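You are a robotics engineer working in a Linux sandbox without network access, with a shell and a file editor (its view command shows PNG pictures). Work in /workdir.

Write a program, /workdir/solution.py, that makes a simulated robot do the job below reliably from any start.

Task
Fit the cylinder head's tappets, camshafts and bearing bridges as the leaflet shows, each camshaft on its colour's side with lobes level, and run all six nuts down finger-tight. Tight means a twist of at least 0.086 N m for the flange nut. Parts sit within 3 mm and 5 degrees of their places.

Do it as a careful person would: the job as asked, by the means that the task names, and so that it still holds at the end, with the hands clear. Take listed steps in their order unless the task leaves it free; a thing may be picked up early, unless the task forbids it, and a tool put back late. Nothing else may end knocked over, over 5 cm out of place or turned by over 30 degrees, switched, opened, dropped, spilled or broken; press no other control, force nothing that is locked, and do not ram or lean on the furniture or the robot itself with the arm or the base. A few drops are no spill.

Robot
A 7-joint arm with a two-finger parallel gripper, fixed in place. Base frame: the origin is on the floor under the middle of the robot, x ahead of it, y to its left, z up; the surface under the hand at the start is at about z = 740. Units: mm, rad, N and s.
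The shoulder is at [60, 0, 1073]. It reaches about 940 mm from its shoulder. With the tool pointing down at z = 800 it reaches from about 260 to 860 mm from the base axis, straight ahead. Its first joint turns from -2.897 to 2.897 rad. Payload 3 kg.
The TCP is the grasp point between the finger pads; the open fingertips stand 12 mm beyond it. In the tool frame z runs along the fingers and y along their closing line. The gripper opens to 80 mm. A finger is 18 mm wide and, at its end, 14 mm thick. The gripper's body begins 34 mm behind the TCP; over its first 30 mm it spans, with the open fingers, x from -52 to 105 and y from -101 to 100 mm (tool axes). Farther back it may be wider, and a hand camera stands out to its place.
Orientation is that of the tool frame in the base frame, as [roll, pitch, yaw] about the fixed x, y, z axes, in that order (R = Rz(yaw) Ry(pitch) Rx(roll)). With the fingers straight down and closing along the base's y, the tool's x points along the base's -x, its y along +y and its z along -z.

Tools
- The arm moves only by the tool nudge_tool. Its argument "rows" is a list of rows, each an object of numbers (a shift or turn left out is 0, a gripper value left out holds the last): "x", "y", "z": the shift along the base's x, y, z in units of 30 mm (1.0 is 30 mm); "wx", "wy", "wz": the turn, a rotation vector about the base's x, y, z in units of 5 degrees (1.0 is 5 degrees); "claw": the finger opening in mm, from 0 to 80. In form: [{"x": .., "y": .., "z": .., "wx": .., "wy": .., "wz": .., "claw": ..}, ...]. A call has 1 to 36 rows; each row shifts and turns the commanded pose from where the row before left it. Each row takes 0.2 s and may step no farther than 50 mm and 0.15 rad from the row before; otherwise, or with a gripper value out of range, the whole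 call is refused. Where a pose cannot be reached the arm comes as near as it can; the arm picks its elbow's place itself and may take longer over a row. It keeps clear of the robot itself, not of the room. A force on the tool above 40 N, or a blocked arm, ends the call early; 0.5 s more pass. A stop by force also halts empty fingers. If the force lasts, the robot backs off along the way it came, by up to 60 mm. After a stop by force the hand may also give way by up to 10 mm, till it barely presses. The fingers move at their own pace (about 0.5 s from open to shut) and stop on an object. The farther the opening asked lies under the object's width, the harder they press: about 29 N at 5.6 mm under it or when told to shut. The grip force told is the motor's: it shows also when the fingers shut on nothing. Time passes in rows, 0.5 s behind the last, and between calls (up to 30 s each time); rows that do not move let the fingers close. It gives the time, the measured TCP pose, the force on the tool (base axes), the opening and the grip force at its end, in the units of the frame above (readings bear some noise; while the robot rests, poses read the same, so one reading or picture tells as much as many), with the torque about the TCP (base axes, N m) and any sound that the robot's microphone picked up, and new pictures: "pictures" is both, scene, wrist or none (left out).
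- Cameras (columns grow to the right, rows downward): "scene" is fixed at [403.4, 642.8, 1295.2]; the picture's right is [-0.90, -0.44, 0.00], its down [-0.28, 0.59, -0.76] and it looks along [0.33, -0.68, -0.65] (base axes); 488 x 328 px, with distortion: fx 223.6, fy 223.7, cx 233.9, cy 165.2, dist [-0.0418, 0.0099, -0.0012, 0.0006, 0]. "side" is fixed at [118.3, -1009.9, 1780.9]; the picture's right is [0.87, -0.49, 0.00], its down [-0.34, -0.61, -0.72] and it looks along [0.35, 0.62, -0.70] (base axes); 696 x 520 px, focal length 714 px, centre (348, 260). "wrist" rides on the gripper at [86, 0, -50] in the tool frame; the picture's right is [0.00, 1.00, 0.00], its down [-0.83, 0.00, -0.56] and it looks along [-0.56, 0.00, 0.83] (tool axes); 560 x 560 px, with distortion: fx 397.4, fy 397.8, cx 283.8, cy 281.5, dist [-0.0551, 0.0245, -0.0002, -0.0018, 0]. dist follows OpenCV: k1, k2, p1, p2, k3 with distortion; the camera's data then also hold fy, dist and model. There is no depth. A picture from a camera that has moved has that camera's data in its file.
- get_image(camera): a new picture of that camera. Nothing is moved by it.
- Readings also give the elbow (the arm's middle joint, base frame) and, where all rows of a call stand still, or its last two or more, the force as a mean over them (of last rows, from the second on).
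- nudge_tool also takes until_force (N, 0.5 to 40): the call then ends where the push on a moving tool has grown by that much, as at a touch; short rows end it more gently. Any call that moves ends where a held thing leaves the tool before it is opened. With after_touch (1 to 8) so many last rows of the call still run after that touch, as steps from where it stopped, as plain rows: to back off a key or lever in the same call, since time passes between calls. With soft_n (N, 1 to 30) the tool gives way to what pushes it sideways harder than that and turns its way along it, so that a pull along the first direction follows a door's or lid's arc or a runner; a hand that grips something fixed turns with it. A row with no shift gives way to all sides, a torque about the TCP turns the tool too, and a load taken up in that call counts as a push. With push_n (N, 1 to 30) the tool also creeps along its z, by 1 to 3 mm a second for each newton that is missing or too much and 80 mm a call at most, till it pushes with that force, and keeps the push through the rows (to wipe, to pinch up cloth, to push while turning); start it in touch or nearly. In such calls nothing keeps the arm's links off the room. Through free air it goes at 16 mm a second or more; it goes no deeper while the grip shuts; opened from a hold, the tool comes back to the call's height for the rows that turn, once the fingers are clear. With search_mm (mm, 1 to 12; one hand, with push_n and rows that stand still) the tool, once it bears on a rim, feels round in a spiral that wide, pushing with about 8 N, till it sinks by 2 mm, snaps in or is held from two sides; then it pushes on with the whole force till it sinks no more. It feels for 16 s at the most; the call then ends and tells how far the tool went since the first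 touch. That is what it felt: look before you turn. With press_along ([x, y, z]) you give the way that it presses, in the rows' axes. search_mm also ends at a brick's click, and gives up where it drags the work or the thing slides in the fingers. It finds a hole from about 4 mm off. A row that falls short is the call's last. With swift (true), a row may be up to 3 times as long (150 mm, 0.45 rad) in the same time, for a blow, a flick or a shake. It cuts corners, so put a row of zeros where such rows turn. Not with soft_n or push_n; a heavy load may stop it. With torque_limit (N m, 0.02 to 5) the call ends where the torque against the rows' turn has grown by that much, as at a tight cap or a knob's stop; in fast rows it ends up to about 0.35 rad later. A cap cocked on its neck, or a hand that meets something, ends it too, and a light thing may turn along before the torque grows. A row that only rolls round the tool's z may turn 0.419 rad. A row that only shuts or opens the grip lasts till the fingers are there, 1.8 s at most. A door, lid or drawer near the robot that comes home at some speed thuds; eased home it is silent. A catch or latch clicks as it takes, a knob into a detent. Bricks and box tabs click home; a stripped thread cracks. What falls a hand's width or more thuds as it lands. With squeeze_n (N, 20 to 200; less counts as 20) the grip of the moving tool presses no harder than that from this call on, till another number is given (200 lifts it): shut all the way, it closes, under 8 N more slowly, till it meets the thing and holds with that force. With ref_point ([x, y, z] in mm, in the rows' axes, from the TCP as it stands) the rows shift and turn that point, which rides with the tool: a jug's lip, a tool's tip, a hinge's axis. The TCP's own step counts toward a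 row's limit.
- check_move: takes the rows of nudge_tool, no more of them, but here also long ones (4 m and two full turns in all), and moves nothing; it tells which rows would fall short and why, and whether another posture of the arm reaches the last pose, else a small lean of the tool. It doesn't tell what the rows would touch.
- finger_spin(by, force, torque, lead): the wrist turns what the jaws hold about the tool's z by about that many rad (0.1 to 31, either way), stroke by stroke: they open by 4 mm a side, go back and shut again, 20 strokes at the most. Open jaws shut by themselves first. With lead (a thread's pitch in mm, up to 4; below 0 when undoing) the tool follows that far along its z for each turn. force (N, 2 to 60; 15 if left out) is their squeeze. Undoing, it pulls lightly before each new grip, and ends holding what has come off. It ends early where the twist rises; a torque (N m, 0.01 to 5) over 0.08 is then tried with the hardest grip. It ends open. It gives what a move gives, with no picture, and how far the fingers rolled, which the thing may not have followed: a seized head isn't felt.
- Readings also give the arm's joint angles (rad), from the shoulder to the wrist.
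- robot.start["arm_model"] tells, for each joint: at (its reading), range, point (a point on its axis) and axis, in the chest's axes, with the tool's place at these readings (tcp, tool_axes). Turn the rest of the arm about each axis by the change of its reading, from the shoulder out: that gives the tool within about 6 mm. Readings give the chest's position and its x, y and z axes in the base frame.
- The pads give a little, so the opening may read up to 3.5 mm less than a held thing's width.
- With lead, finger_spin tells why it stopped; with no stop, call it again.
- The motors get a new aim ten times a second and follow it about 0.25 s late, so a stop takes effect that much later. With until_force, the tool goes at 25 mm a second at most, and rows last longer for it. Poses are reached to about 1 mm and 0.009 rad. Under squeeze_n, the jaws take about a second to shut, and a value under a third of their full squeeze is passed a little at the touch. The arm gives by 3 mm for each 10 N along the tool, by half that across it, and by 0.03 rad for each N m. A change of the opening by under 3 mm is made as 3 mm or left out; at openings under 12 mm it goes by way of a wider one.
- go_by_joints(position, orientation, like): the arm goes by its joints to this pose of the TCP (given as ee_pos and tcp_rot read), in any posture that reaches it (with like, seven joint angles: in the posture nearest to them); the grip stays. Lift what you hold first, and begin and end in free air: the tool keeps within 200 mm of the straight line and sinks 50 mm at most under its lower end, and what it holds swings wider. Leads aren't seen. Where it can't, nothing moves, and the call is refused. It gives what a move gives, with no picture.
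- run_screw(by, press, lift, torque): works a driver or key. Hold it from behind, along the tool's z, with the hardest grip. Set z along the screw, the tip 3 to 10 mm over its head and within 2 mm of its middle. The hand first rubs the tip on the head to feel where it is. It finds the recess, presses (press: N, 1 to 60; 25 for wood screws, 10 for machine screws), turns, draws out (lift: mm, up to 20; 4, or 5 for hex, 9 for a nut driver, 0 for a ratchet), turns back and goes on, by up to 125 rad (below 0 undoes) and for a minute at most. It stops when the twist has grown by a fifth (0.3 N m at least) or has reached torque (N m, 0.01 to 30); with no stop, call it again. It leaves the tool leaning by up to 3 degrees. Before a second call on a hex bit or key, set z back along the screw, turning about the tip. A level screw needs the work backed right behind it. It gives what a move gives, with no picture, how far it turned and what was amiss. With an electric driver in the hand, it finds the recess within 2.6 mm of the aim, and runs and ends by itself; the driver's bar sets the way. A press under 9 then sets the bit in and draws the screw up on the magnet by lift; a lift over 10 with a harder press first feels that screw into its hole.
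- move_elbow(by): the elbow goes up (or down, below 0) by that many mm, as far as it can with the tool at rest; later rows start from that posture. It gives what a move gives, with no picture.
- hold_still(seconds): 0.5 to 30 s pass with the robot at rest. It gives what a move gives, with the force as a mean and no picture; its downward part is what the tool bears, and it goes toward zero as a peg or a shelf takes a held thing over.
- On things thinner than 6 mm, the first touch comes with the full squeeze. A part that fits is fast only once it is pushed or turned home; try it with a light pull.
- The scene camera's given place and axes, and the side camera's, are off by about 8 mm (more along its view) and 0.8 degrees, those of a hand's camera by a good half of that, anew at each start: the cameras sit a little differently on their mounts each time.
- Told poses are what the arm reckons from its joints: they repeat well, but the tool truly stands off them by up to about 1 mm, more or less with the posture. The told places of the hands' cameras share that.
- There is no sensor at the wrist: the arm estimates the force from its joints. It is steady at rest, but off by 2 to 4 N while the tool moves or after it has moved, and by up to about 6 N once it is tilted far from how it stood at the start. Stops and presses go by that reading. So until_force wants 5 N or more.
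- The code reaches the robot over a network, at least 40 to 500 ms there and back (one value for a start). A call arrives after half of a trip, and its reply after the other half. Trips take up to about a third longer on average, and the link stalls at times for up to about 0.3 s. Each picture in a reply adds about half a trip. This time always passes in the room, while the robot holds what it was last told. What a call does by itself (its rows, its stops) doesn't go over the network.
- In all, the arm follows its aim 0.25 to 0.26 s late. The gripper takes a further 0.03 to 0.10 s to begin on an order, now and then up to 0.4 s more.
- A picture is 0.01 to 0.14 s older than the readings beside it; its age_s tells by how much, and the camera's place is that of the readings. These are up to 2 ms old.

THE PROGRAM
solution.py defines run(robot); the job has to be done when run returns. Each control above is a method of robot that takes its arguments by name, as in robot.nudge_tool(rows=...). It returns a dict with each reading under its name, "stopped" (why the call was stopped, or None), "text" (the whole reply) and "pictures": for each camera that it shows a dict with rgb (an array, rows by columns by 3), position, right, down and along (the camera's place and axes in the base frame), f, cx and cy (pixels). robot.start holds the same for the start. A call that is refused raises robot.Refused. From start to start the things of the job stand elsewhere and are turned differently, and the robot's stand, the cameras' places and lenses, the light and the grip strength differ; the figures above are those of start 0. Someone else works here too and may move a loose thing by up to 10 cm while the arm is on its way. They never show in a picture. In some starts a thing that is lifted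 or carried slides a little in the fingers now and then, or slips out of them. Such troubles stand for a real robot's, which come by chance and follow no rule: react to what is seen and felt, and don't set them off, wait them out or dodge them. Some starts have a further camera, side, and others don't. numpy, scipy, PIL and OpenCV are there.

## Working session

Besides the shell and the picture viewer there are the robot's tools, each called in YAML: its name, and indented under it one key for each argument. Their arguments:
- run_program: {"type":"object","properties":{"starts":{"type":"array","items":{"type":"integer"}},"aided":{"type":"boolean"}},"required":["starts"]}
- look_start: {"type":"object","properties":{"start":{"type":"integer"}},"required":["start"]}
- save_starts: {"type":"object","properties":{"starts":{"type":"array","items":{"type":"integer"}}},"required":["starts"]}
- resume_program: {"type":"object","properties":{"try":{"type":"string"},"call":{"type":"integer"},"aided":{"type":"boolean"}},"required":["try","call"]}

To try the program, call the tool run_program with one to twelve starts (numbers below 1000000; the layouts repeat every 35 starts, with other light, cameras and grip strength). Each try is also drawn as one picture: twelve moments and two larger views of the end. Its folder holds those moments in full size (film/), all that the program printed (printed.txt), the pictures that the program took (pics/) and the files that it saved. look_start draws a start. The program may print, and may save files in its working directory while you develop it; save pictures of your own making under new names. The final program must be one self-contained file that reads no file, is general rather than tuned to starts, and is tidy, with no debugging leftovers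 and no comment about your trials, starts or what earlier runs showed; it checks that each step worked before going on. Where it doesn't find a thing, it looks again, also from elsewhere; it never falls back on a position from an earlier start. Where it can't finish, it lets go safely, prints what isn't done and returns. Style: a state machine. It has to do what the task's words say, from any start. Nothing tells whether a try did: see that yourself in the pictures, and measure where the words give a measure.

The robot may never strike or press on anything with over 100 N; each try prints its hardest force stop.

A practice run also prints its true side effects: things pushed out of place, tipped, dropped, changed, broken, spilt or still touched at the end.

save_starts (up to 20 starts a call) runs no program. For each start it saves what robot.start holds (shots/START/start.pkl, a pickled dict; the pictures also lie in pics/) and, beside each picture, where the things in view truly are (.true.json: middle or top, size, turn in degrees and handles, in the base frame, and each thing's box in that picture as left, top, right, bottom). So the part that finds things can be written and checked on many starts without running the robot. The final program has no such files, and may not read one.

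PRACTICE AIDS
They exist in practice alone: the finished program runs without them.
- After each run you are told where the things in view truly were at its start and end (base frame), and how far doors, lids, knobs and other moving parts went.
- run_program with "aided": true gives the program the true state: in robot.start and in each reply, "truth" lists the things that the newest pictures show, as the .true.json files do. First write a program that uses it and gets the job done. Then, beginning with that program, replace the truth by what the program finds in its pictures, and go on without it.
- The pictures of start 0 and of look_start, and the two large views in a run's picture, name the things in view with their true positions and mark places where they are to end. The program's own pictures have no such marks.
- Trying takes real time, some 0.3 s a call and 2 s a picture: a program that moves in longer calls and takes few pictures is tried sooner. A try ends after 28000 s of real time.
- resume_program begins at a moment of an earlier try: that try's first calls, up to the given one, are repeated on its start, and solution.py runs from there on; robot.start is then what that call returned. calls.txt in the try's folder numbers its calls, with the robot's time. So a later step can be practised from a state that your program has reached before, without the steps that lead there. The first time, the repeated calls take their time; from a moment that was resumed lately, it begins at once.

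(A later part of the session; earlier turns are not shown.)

View /workdir/pics/m_scene.png

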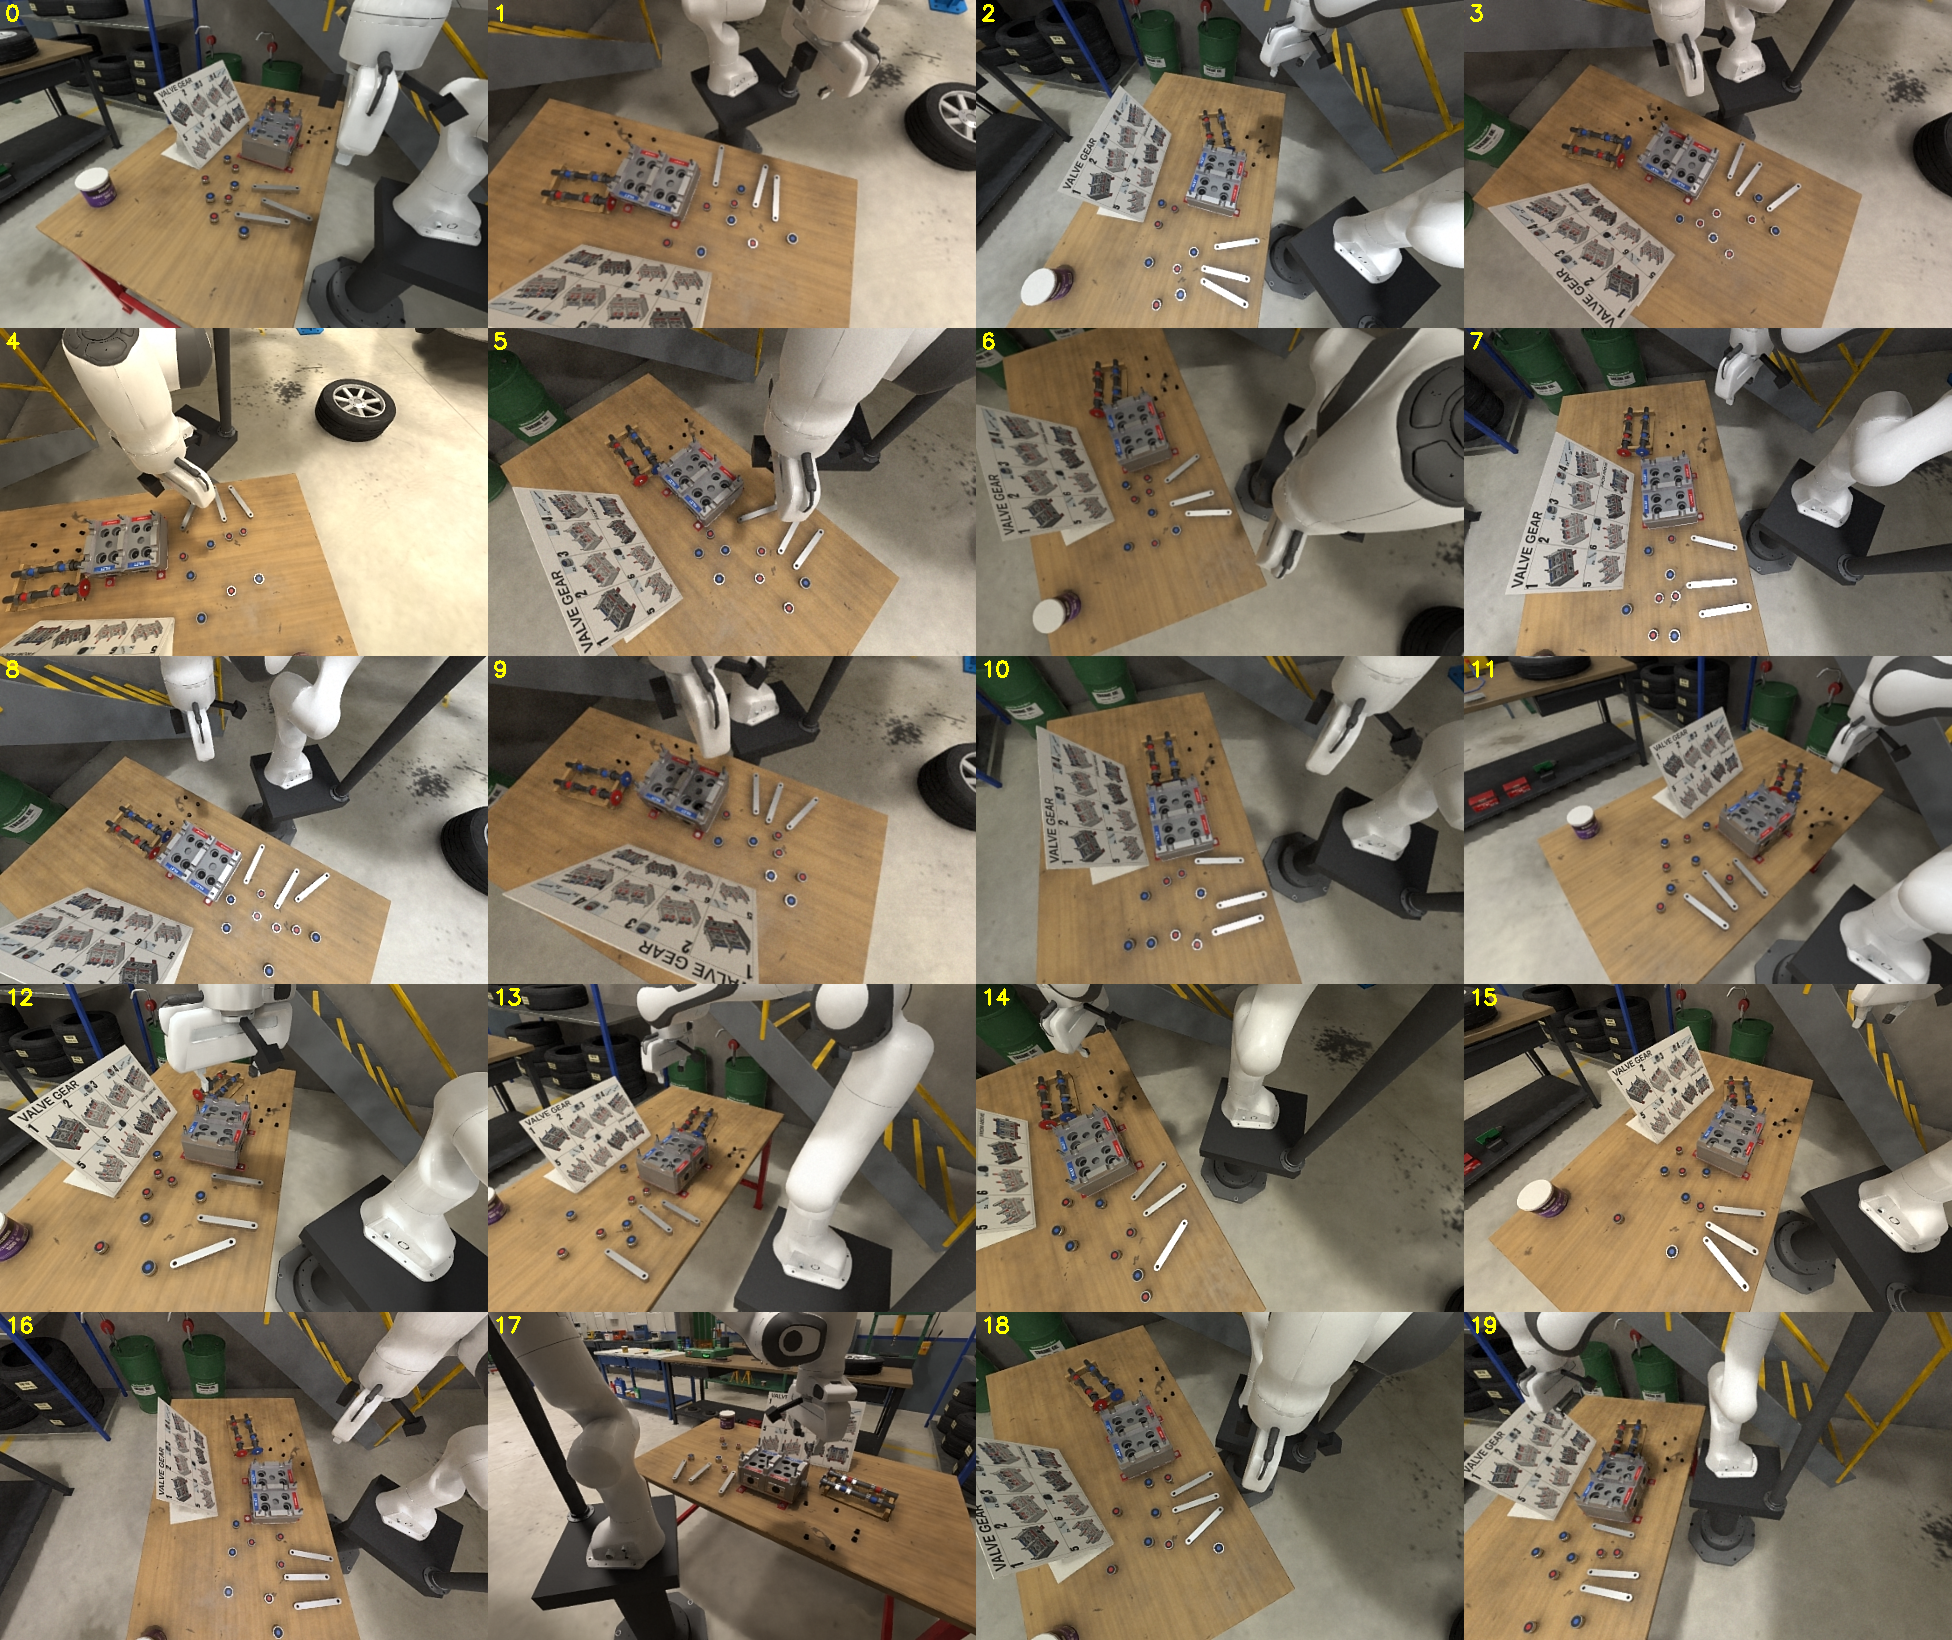

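View /workdir/pics/m_wrist.png

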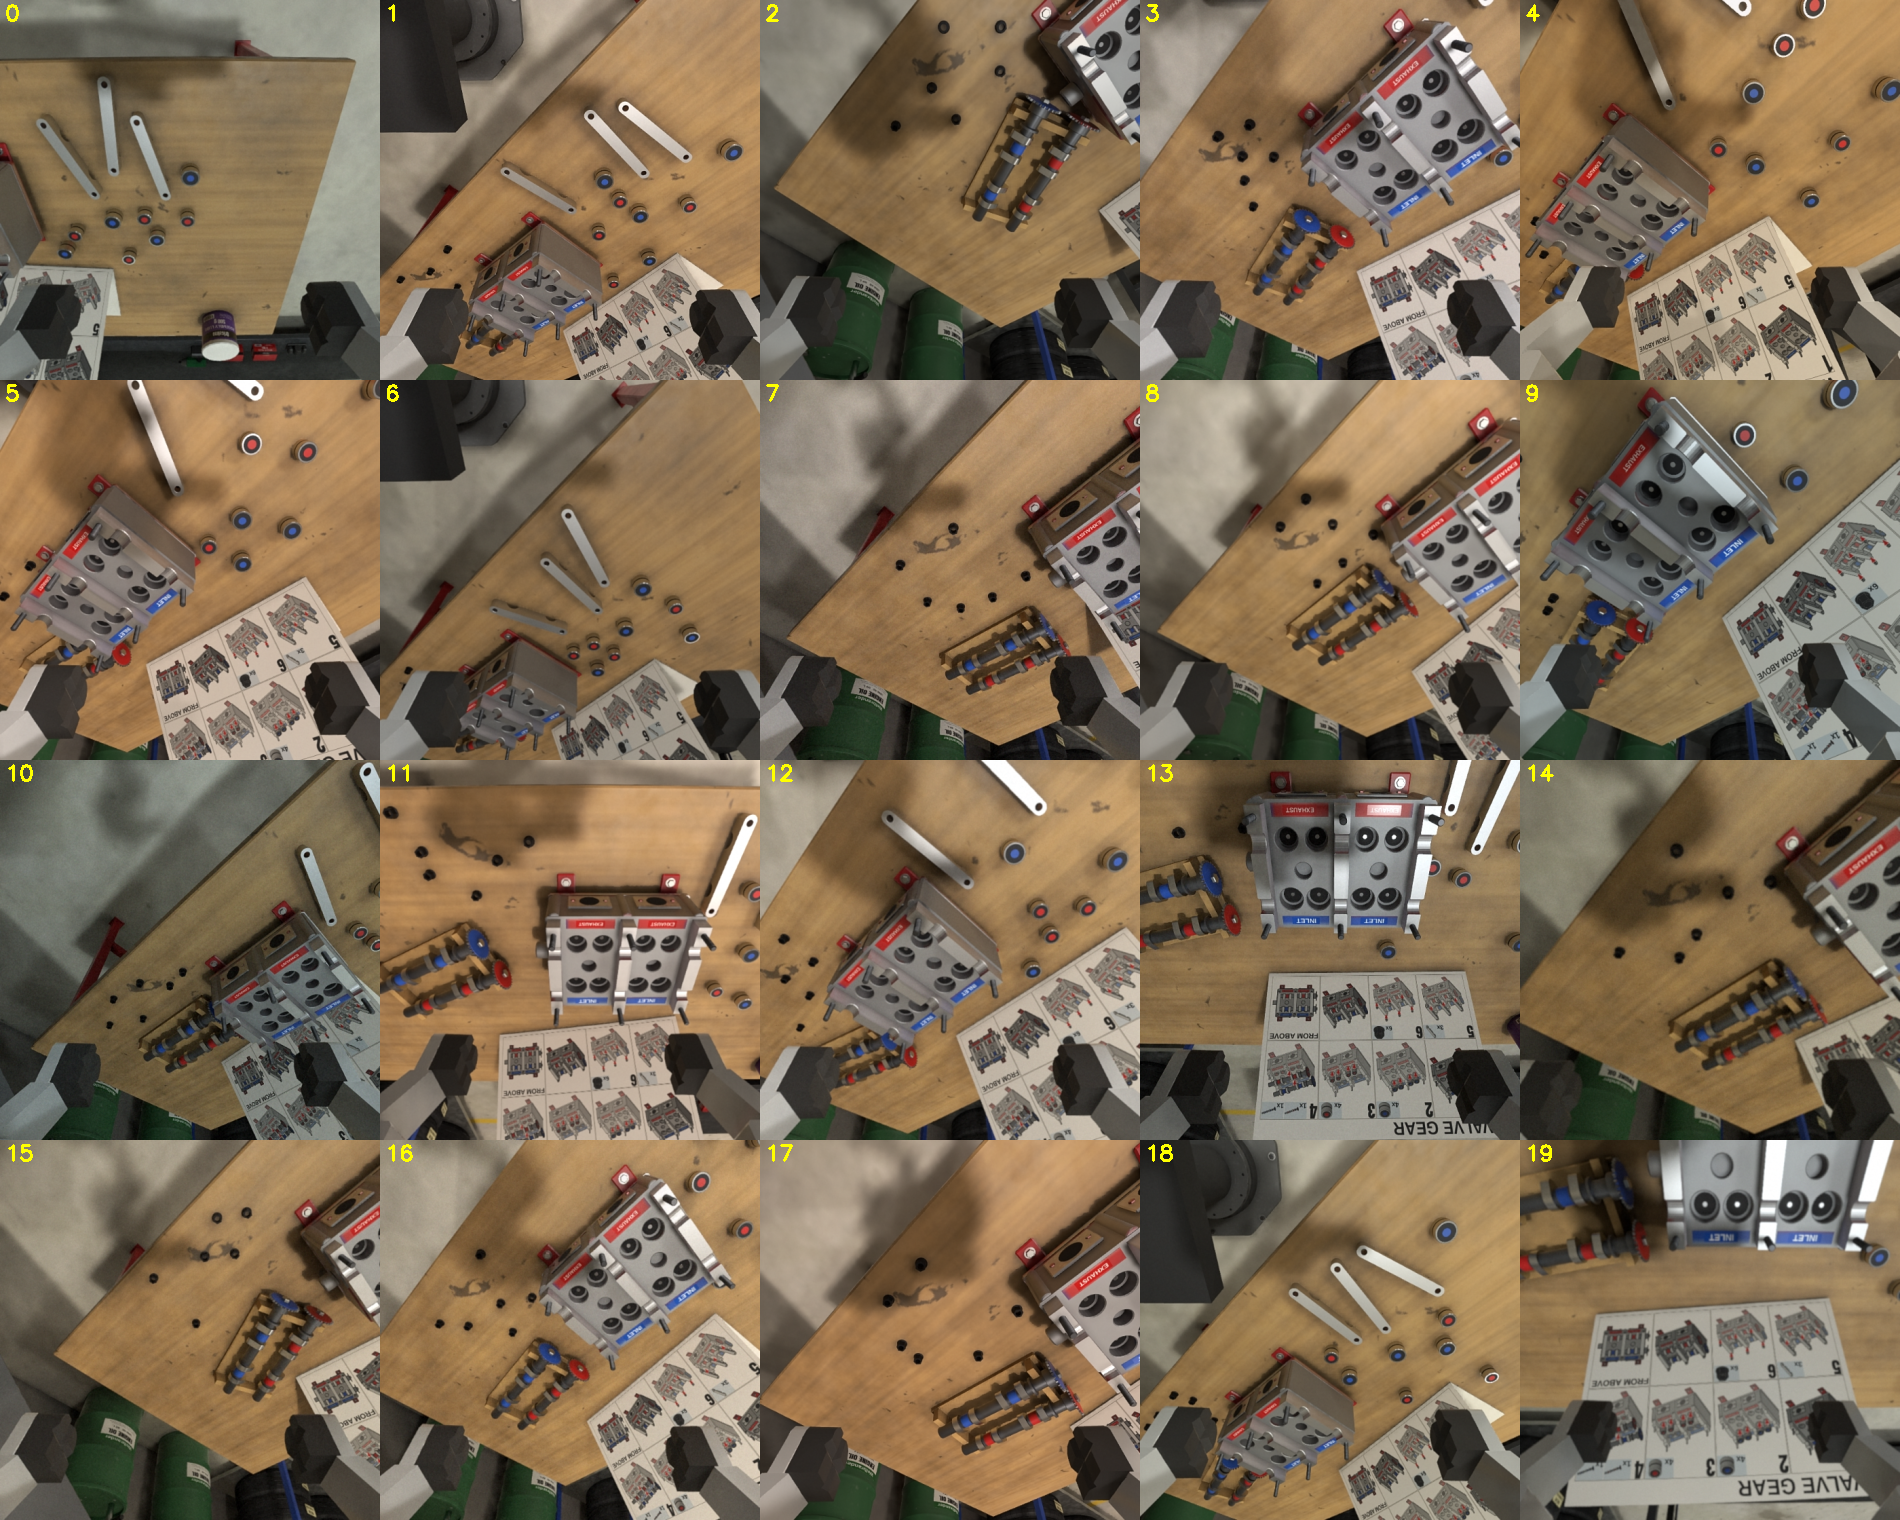

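View /workdir/pics/m_side.png

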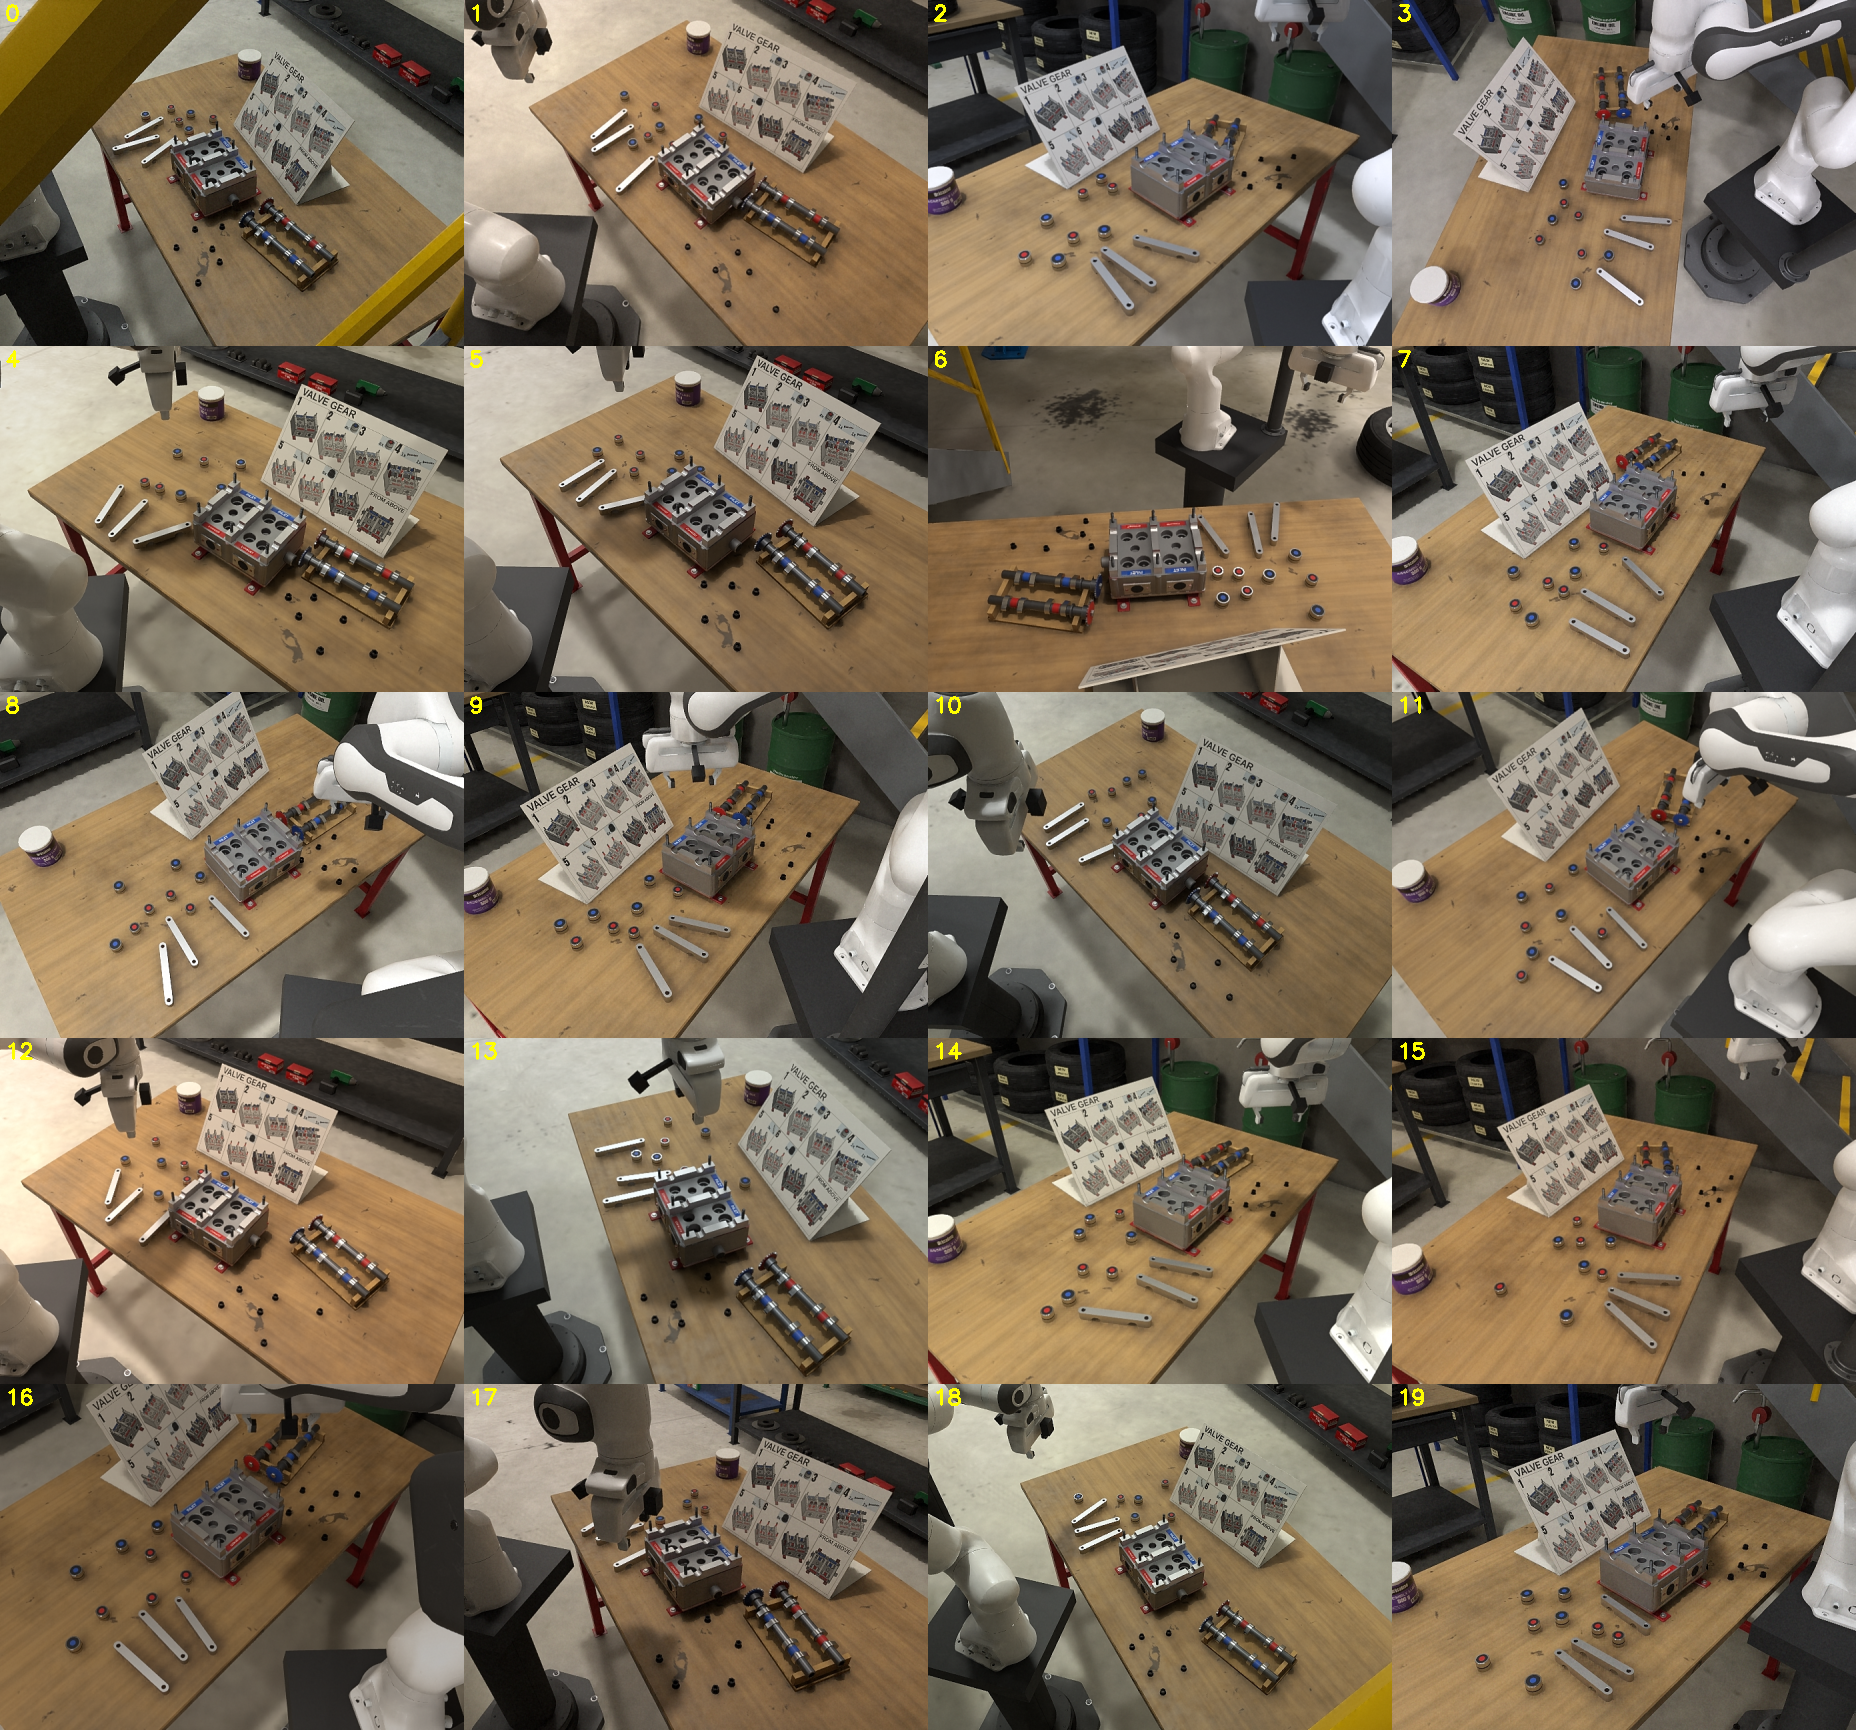

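```bash
cd /workdir; grep -v "^  " all.txt | cut -c1-110; grep -E "camshaft" all.txt | awk '{$1=$1};1' | paste - - | cut -c1-200; grep -vE "^[0-9]|camshaft|bridge|nut|tappet" all.txt
```

```text
0 [368.0, 308.6, 1110.3] [3.142, 0.0, -3.14] ['scene', 'wrist', 'side'] {'scene': (328, 488), 'wrist': (560, 5
1 [77.4, 412.5, 1121.2] [3.14, -0.002, 3.14] ['scene', 'wrist', 'side'] {'scene': (328, 488), 'wrist': (560, 5
2 [551.4, 77.2, 1139.2] [3.141, -0.002, -3.14] ['scene', 'wrist', 'side'] {'scene': (328, 488), 'wrist': (560,
3 [342.2, 310.1, 1109.7] [3.14, 0.002, 3.141] ['scene', 'wrist', 'side'] {'scene': (328, 488), 'wrist': (560, 
4 [302.5, 412.0, 1093.0] [3.141, -0.002, -3.14] ['scene', 'wrist', 'side'] {'scene': (328, 488), 'wrist': (560
5 [306.8, 468.3, 1113.2] [-3.141, 0.0, -3.141] ['scene', 'wrist', 'side'] {'scene': (328, 488), 'wrist': (560,
6 [137.3, 399.3, 1097.9] [-3.141, 0.0, 3.141] ['scene', 'wrist', 'side'] {'scene': (328, 488), 'wrist': (560, 
7 [403.1, 78.2, 1089.2] [3.142, -0.002, -3.141] ['scene', 'wrist', 'side'] {'scene': (328, 488), 'wrist': (560
8 [391.1, 123.2, 1114.1] [3.141, 0.0, 3.141] ['scene', 'wrist', 'side'] {'scene': (328, 488), 'wrist': (560, 5
9 [346.8, 392.9, 1070.6] [3.142, 0.0, 3.142] ['scene', 'wrist', 'side'] {'scene': (328, 488), 'wrist': (560, 5
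10 [365.2, 164.3, 1136.3] [3.14, 0.0, 3.133] ['scene', 'wrist', 'side'] {'scene': (328, 488), 'wrist': (560, 5
11 [367.1, -124.8, 1110.5] [3.142, 0.0, 3.142] ['scene', 'wrist', 'side'] {'scene': (328, 488), 'wrist': (560,
12 [359.4, 324.8, 1108.3] [3.142, 0.0, -3.141] ['scene', 'wrist', 'side'] {'scene': (328, 488), 'wrist': (560,
13 [548.3, -108.1, 1148.9] [3.142, 0.0, 3.142] ['scene', 'wrist', 'side'] {'scene': (328, 488), 'wrist': (560,
14 [473.3, 105.9, 1048.3] [-3.142, 0.0, 3.141] ['scene', 'wrist', 'side'] {'scene': (328, 488), 'wrist': (560,
15 [398.5, 89.9, 1151.8] [-3.142, 0.0, 3.141] ['scene', 'wrist', 'side'] {'scene': (328, 488), 'wrist': (560, 
16 [406.6, 247.2, 1156.7] [3.141, 0.0, 3.142] ['scene', 'wrist', 'side'] {'scene': (328, 488), 'wrist': (560, 
17 [510.6, -37.9, 1056.6] [3.141, 0.0, 3.141] ['scene', 'wrist', 'side'] {'scene': (328, 488), 'wrist': (560, 
18 [22.3, 428.6, 1106.2] [3.141, 0.0, 3.141] ['scene', 'wrist', 'side'] {'scene': (328, 488), 'wrist': (560, 5
19 [499.6, 190.6, 1106.5] [3.141, 0.002, -3.141] ['scene', 'wrist', 'side'] {'scene': (328, 488), 'wrist': (56
20 [535.9, -55.2, 1132.4] [-3.141, 0.0, 3.142] ['scene', 'wrist', 'side'] {'scene': (328, 488), 'wrist': (560,
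21 [258.1, 485.5, 1148.8] [-3.141, 0.0, -3.141] ['scene', 'wrist', 'side'] {'scene': (328, 488), 'wrist': (560
22 [378.3, 65.3, 1114.2] [3.14, 0.0, 3.138] ['scene', 'wrist', 'side'] {'scene': (328, 488), 'wrist': (560, 56
23 [142.3, 492.6, 1100.4] [-3.141, 0.0, -3.142] ['scene', 'wrist', 'side'] {'scene': (328, 488), 'wrist': (560
24 [97.4, -513.0, 1081.1] [-3.142, 0.0, -3.142] ['scene', 'wrist', 'side'] {'scene': (328, 488), 'wrist': (560
25 [373.8, 309.1, 1061.0] [-3.141, 0.0, 3.14] ['scene', 'wrist', 'side'] {'scene': (328, 488), 'wrist': (560, 
26 [368.8, 159.6, 1103.9] [3.14, 0.0, 3.137] ['scene', 'wrist', 'side'] {'scene': (328, 488), 'wrist': (560, 5
27 [410.2, 157.1, 1067.2] [-3.141, 0.0, -3.142] ['scene', 'wrist', 'side'] {'scene': (328, 488), 'wrist': (560
28 [531.0, 63.4, 1078.6] [-3.138, -0.002, -3.14] ['scene', 'wrist', 'side'] {'scene': (328, 488), 'wrist': (56
29 [468.9, 259.3, 1122.6] [-3.141, 0.0, -3.14] ['scene', 'wrist', 'side'] {'scene': (328, 488), 'wrist': (560,
30 [393.6, -96.9, 1091.3] [3.142, -0.002, -3.142] ['scene', 'wrist', 'side'] {'scene': (328, 488), 'wrist': (5
31 [353.0, 434.6, 1069.2] [3.142, 0.0, 3.141] ['scene', 'wrist', 'side'] {'scene': (328, 488), 'wrist': (560, 
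32 [441.1, 188.7, 1076.7] [3.138, 0.002, 3.14] ['scene', 'wrist', 'side'] {'scene': (328, 488), 'wrist': (560,
33 [330.0, 452.0, 1089.7] [-3.141, 0.0, -3.14] ['scene', 'wrist', 'side'] {'scene': (328, 488), 'wrist': (560,
34 [368.3, 84.7, 1144.2] [-3.142, 0.0, 3.141] ['scene', 'wrist', 'side'] {'scene': (328, 488), 'wrist': (560, 
blue inlet camshaft [249.0, 57.0, 57.0] [(601, -407, 781, -78)]	red exhaust camshaft [249.0, 57.0, 57.0] [(674, -393, 781, -78)]
blue inlet camshaft [249.0, 57.0, 57.0] [(690, 190, 781, -35)]	red exhaust camshaft [249.0, 57.0, 57.0] [(733, 250, 781, -35)]
blue inlet camshaft [249.0, 57.0, 57.0] [(691, 172, 781, -21)]	red exhaust camshaft [249.0, 57.0, 57.0] [(718, 241, 781, -21)]
blue inlet camshaft [249.0, 57.0, 57.0] [(681, 208, 781, -30)]	red exhaust camshaft [249.0, 57.0, 57.0] [(718, 272, 781, -30)]
blue inlet camshaft [249.0, 57.0, 57.0] [(689, 107, 781, -44)]	red exhaust camshaft [249.0, 57.0, 57.0] [(741, 160, 781, -44)]
blue inlet camshaft [249.0, 57.0, 57.0] [(706, 178, 781, -52)]	red exhaust camshaft [249.0, 57.0, 57.0] [(764, 224, 781, -52)]
blue inlet camshaft [249.0, 57.0, 57.0] [(824, 109, 781, -58)]	red exhaust camshaft [249.0, 57.0, 57.0] [(887, 147, 781, -58)]
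blue inlet camshaft [249.0, 57.0, 57.0] [(761, 167, 781, -51)]	red exhaust camshaft [249.0, 57.0, 57.0] [(818, 214, 781, -51)]
blue inlet camshaft [249.0, 57.0, 57.0] [(677, 126, 781, -44)]	red exhaust camshaft [249.0, 57.0, 57.0] [(729, 179, 781, -44)]
blue inlet camshaft [249.0, 57.0, 57.0] [(680, 135, 781, -36)]	red exhaust camshaft [249.0, 57.0, 57.0] [(724, 194, 781, -36)]
blue inlet camshaft [249.0, 57.0, 57.0] [(797, 132, 781, -45)]	red exhaust camshaft [249.0, 57.0, 57.0] [(850, 184, 781, -45)]
blue inlet camshaft [249.0, 57.0, 57.0] [(572, -392, 781, -64)]	red exhaust camshaft [249.0, 57.0, 57.0] [(639, -359, 781, -64)]
blue inlet camshaft [249.0, 57.0, 57.0] [(820, 90, 781, -58)]	red exhaust camshaft [249.0, 57.0, 57.0] [(882, 129, 781, -58)]
blue inlet camshaft [249.0, 57.0, 57.0] [(634, -415, 781, -76)]	red exhaust camshaft [249.0, 57.0, 57.0] [(705, -397, 781, -76)]
blue inlet camshaft [249.0, 57.0, 57.0] [(733, 143, 781, -50)]	red exhaust camshaft [249.0, 57.0, 57.0] [(790, 190, 781, -50)]
blue inlet camshaft [249.0, 57.0, 57.0] [(650, 217, 781, -20)]	red exhaust camshaft [249.0, 57.0, 57.0] [(675, 286, 781, -20)]
blue inlet camshaft [249.0, 57.0, 57.0] [(753, 136, 781, -36)]	red exhaust camshaft [249.0, 57.0, 57.0] [(797, 196, 781, -36)]
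blue inlet camshaft [249.0, 57.0, 57.0] [(799, 38, 781, -51)]	red exhaust camshaft [249.0, 57.0, 57.0] [(856, 84, 781, -51)]
blue inlet camshaft [249.0, 57.0, 57.0] [(683, 119, 781, -30)]	red exhaust camshaft [249.0, 57.0, 57.0] [(720, 184, 781, -30)]
blue inlet camshaft [249.0, 57.0, 57.0] [(467, -38, 781, -80)]	red exhaust camshaft [249.0, 57.0, 57.0] [(540, -26, 781, -80)]
blue inlet camshaft [249.0, 57.0, 57.0] [(554, -127, 781, -72)]	red exhaust camshaft [249.0, 57.0, 57.0] [(625, -104, 781, -72)]
blue inlet camshaft [249.0, 57.0, 57.0] [(693, 137, 781, -29)]	red exhaust camshaft [249.0, 57.0, 57.0] [(730, 201, 781, -29)]
blue inlet camshaft [249.0, 57.0, 57.0] [(708, 151, 781, -46)]	red exhaust camshaft [249.0, 57.0, 57.0] [(761, 202, 781, -46)]
blue inlet camshaft [249.0, 57.0, 57.0] [(660, 530, 781, 12)]	red exhaust camshaft [249.0, 57.0, 57.0] [(644, 602, 781, 12)]
blue inlet camshaft [249.0, 57.0, 57.0] [(-18, -557, 781, -176)]	red exhaust camshaft [249.0, 57.0, 57.0] [(-13, -631, 781, -176)]
blue inlet camshaft [249.0, 57.0, 57.0] [(665, -407, 781, -93)]	red exhaust camshaft [249.0, 57.0, 57.0] [(739, -410, 781, -93)]
blue inlet camshaft [249.0, 57.0, 57.0] [(752, 170, 781, -67)]	red exhaust camshaft [249.0, 57.0, 57.0] [(821, 198, 781, -67)]
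blue inlet camshaft [249.0, 57.0, 57.0] [(766, 132, 781, -56)]	red exhaust camshaft [249.0, 57.0, 57.0] [(827, 173, 781, -56)]
blue inlet camshaft [249.0, 57.0, 57.0] [(679, 95, 781, -57)]	red exhaust camshaft [249.0, 57.0, 57.0] [(741, 135, 781, -57)]
blue inlet camshaft [249.0, 57.0, 57.0] [(732, 139, 781, -30)]	red exhaust camshaft [249.0, 57.0, 57.0] [(770, 203, 781, -30)]
blue inlet camshaft [249.0, 57.0, 57.0] [(804, -37, 781, -49)]	red exhaust camshaft [249.0, 57.0, 57.0] [(859, 11, 781, -49)]
blue inlet camshaft [249.0, 57.0, 57.0] [(496, 29, 781, -95)]	red exhaust camshaft [249.0, 57.0, 57.0] [(570, 23, 781, -95)]
blue inlet camshaft [249.0, 57.0, 57.0] [(723, 114, 781, -51)]	red exhaust camshaft [249.0, 57.0, 57.0] [(780, 161, 781, -51)]
blue inlet camshaft [249.0, 57.0, 57.0] [(709, 107, 781, -48)]	red exhaust camshaft [249.0, 57.0, 57.0] [(764, 157, 781, -48)]
blue inlet camshaft [249.0, 57.0, 57.0] [(650, -368, 781, -92)]	red exhaust camshaft [249.0, 57.0, 57.0] [(723, -370, 781, -92)]
```

look_start:
  start: 13

```text
time: 0.0
ee_pos: [548.3, -108.1, 1148.9]
tcp_rot: [3.142, 0.0, 3.142]
force: [0.0, 0.0, 0.0]
ft_torque: [0.0, 0.0, 0.0]
gripper_width: 80.0
gripper_force: 0.1
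joint angles: [-0.101, -0.19, -0.108, 2.082, -0.021, 1.25, -0.201]
elbow: [79.8, -11.0, 1399.0]
chest position: [-0.0, -0.1, 1073.0]
chest axes: [[1.0, 0.0004, 0.0], [-0.0004, 1.0, 0.0], [0.0, 0.0, 1.0]]
pictures: runs/003_start13/pics/000_scene.png, runs/003_start13/pics/000_wrist.png, runs/003_start13/pics/000_side.png
```

View /workdir/runs/003_start13/pics/000_wrist.png

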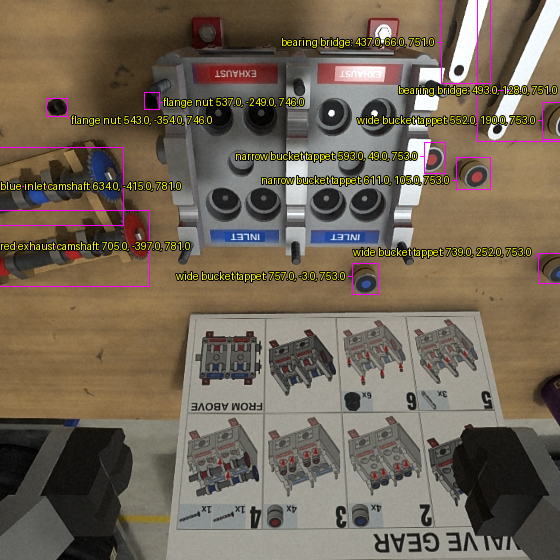

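```bash
cd /workdir; cat shots/13/pics/000_wrist.json; echo; cat shots/13/pics/000_wrist.true.json; python3 -c "
import cv2
im=cv2.imread('shots/13/pics/000_wrist.png'); cv2.imwrite('pics/a.png',cv2.resize(cv2.rotate(im,cv2.ROTATE_180),None,fx=2.4,fy=2.4,interpolation=cv2.INTER_CUBIC))"
```

```text
{"position": [461.6, -108.5, 1199.7], "right": [-0.0003, 1.0, 0.0012], "down": [0.8266, -0.0004, 0.5628], "along": [0.5628, 0.0011, -0.8266], "f": 397.4, "cx": 283.8, "cy": 281.5, "fy": 397.8, "dist": [-0.0551, 0.0245, -0.0002, -0.0018, 0], "model": "radial", "age_s": 0.052}
{"time_s": 0.0, "things": [{"name": "blue inlet camshaft", "centre": [634.0, -415.0, 781.0], "size": [249.0, 57.0, 57.0], "yaw": -76.0, "tilt": 0, "foot_top_z": [753.0, 810.0], "box": [-2, 147, 123, 225]}, {"name": "wide bucket tappet", "centre": [498.0, 226.0, 753.0], "size": [32.0, 32.0, 26.0], "yaw": -74.0, "tilt": 0, "foot_top_z": [740.0, 766.0]}, {"name": "wide bucket tappet", "centre": [552.0, 190.0, 753.0], "size": [32.0, 32.0, 26.0], "yaw": -89.0, "tilt": 0, "foot_top_z": [740.0, 766.0], "box": [542, 102, 567, 139]}, {"name": "wide bucket tappet", "centre": [739.0, 252.0, 753.0], "size": [32.0, 32.0, 26.0], "yaw": -63.0, "tilt": 0, "foot_top_z": [740.0, 766.0], "box": [538, 253, 568, 283]}, {"name": "wide bucket tappet", "centre": [757.0, -3.0, 753.0], "size": [32.0, 32.0, 26.0], "yaw": -90.0, "tilt": 0, "foot_top_z": [740.0, 766.0], "box": [352, 263, 378, 294]}, {"name": "red exhaust camshaft", "centre": [705.0, -397.0, 781.0], "size": [249.0, 57.0, 57.0], "yaw": -76.0, "tilt": 1, "foot_top_z": [753.0, 810.0], "box": [-3, 210, 149, 286]}, {"name": "narrow bucket tappet", "centre": [599.0, 253.0, 753.0], "size": [28.0, 28.0, 26.0], "yaw": -66.0, "tilt": 0, "foot_top_z": [740.0, 766.0]}, {"name": "narrow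 bucket tappet", "centre": [593.0, 49.0, 753.0], "size": [28.0, 28.0, 26.0], "yaw": -115.0, "tilt": 0, "foot_top_z": [740.0, 766.0], "box": [424, 142, 445, 173]}, {"name": "narrow bucket tappet", "centre": [644.0, 354.0, 753.0], "size": [28.0, 28.0, 26.0], "yaw": -88.0, "tilt": 0, "foot_top_z": [740.0, 766.0]}, {"name": "narrow bucket tappet", "centre": [611.0, 105.0, 753.0], "size": [28.0, 28.0, 26.0], "yaw": -83.0, "tilt": 0, "foot_top_z": [740.0, 766.0], "box": [456, 157, 490, 189]}, {"name": "bearing bridge", "centre": [462.0, 289.0, 751.0], "size": [18.0, 160.0, 22.0], "yaw": -92.0, "tilt": 0, "foot_top_z": [740.0, 762.0]}, {"name": "bearing bridge", "centre": [437.0, 66.0, 751.0], "size": [18.0, 160.0, 22.0], "yaw": -94.0, "tilt": 0, "foot_top_z": [740.0, 762.0], "box": [441, -3, 490, 83]}, {"name": "bearing bridge", "centre": [493.0, 128.0, 751.0], "size": [18.0, 160.0, 22.0], "yaw": -101.0, "tilt": 0, "foot_top_z": [740.0, 762.0], "box": [477, -2, 567, 141]}, {"name": "flange nut", "centre": [537.0, -249.0, 746.0], "size": [17.0, 17.0, 12.0], "yaw": -71.0, "tilt": 0, "foot_top_z": [740.0, 752.0], "box": [144, 92, 159, 109]}, {"name": "flange nut", "centre": [435.0, -289.0, 746.0], "size": [17.0, 17.0, 12.0], "yaw": -68.0, "tilt": 0, "foot_top_z": [740.0, 752.0]}, {"name": "flange nut", "centre": [543.0, -354.0, 746.0], "size": [17.0, 17.0, 12.0], "yaw": -66.0, "tilt": 0, "foot_top_z": [740.0, 752.0], "box": [46, 98, 67, 116]}]}
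```

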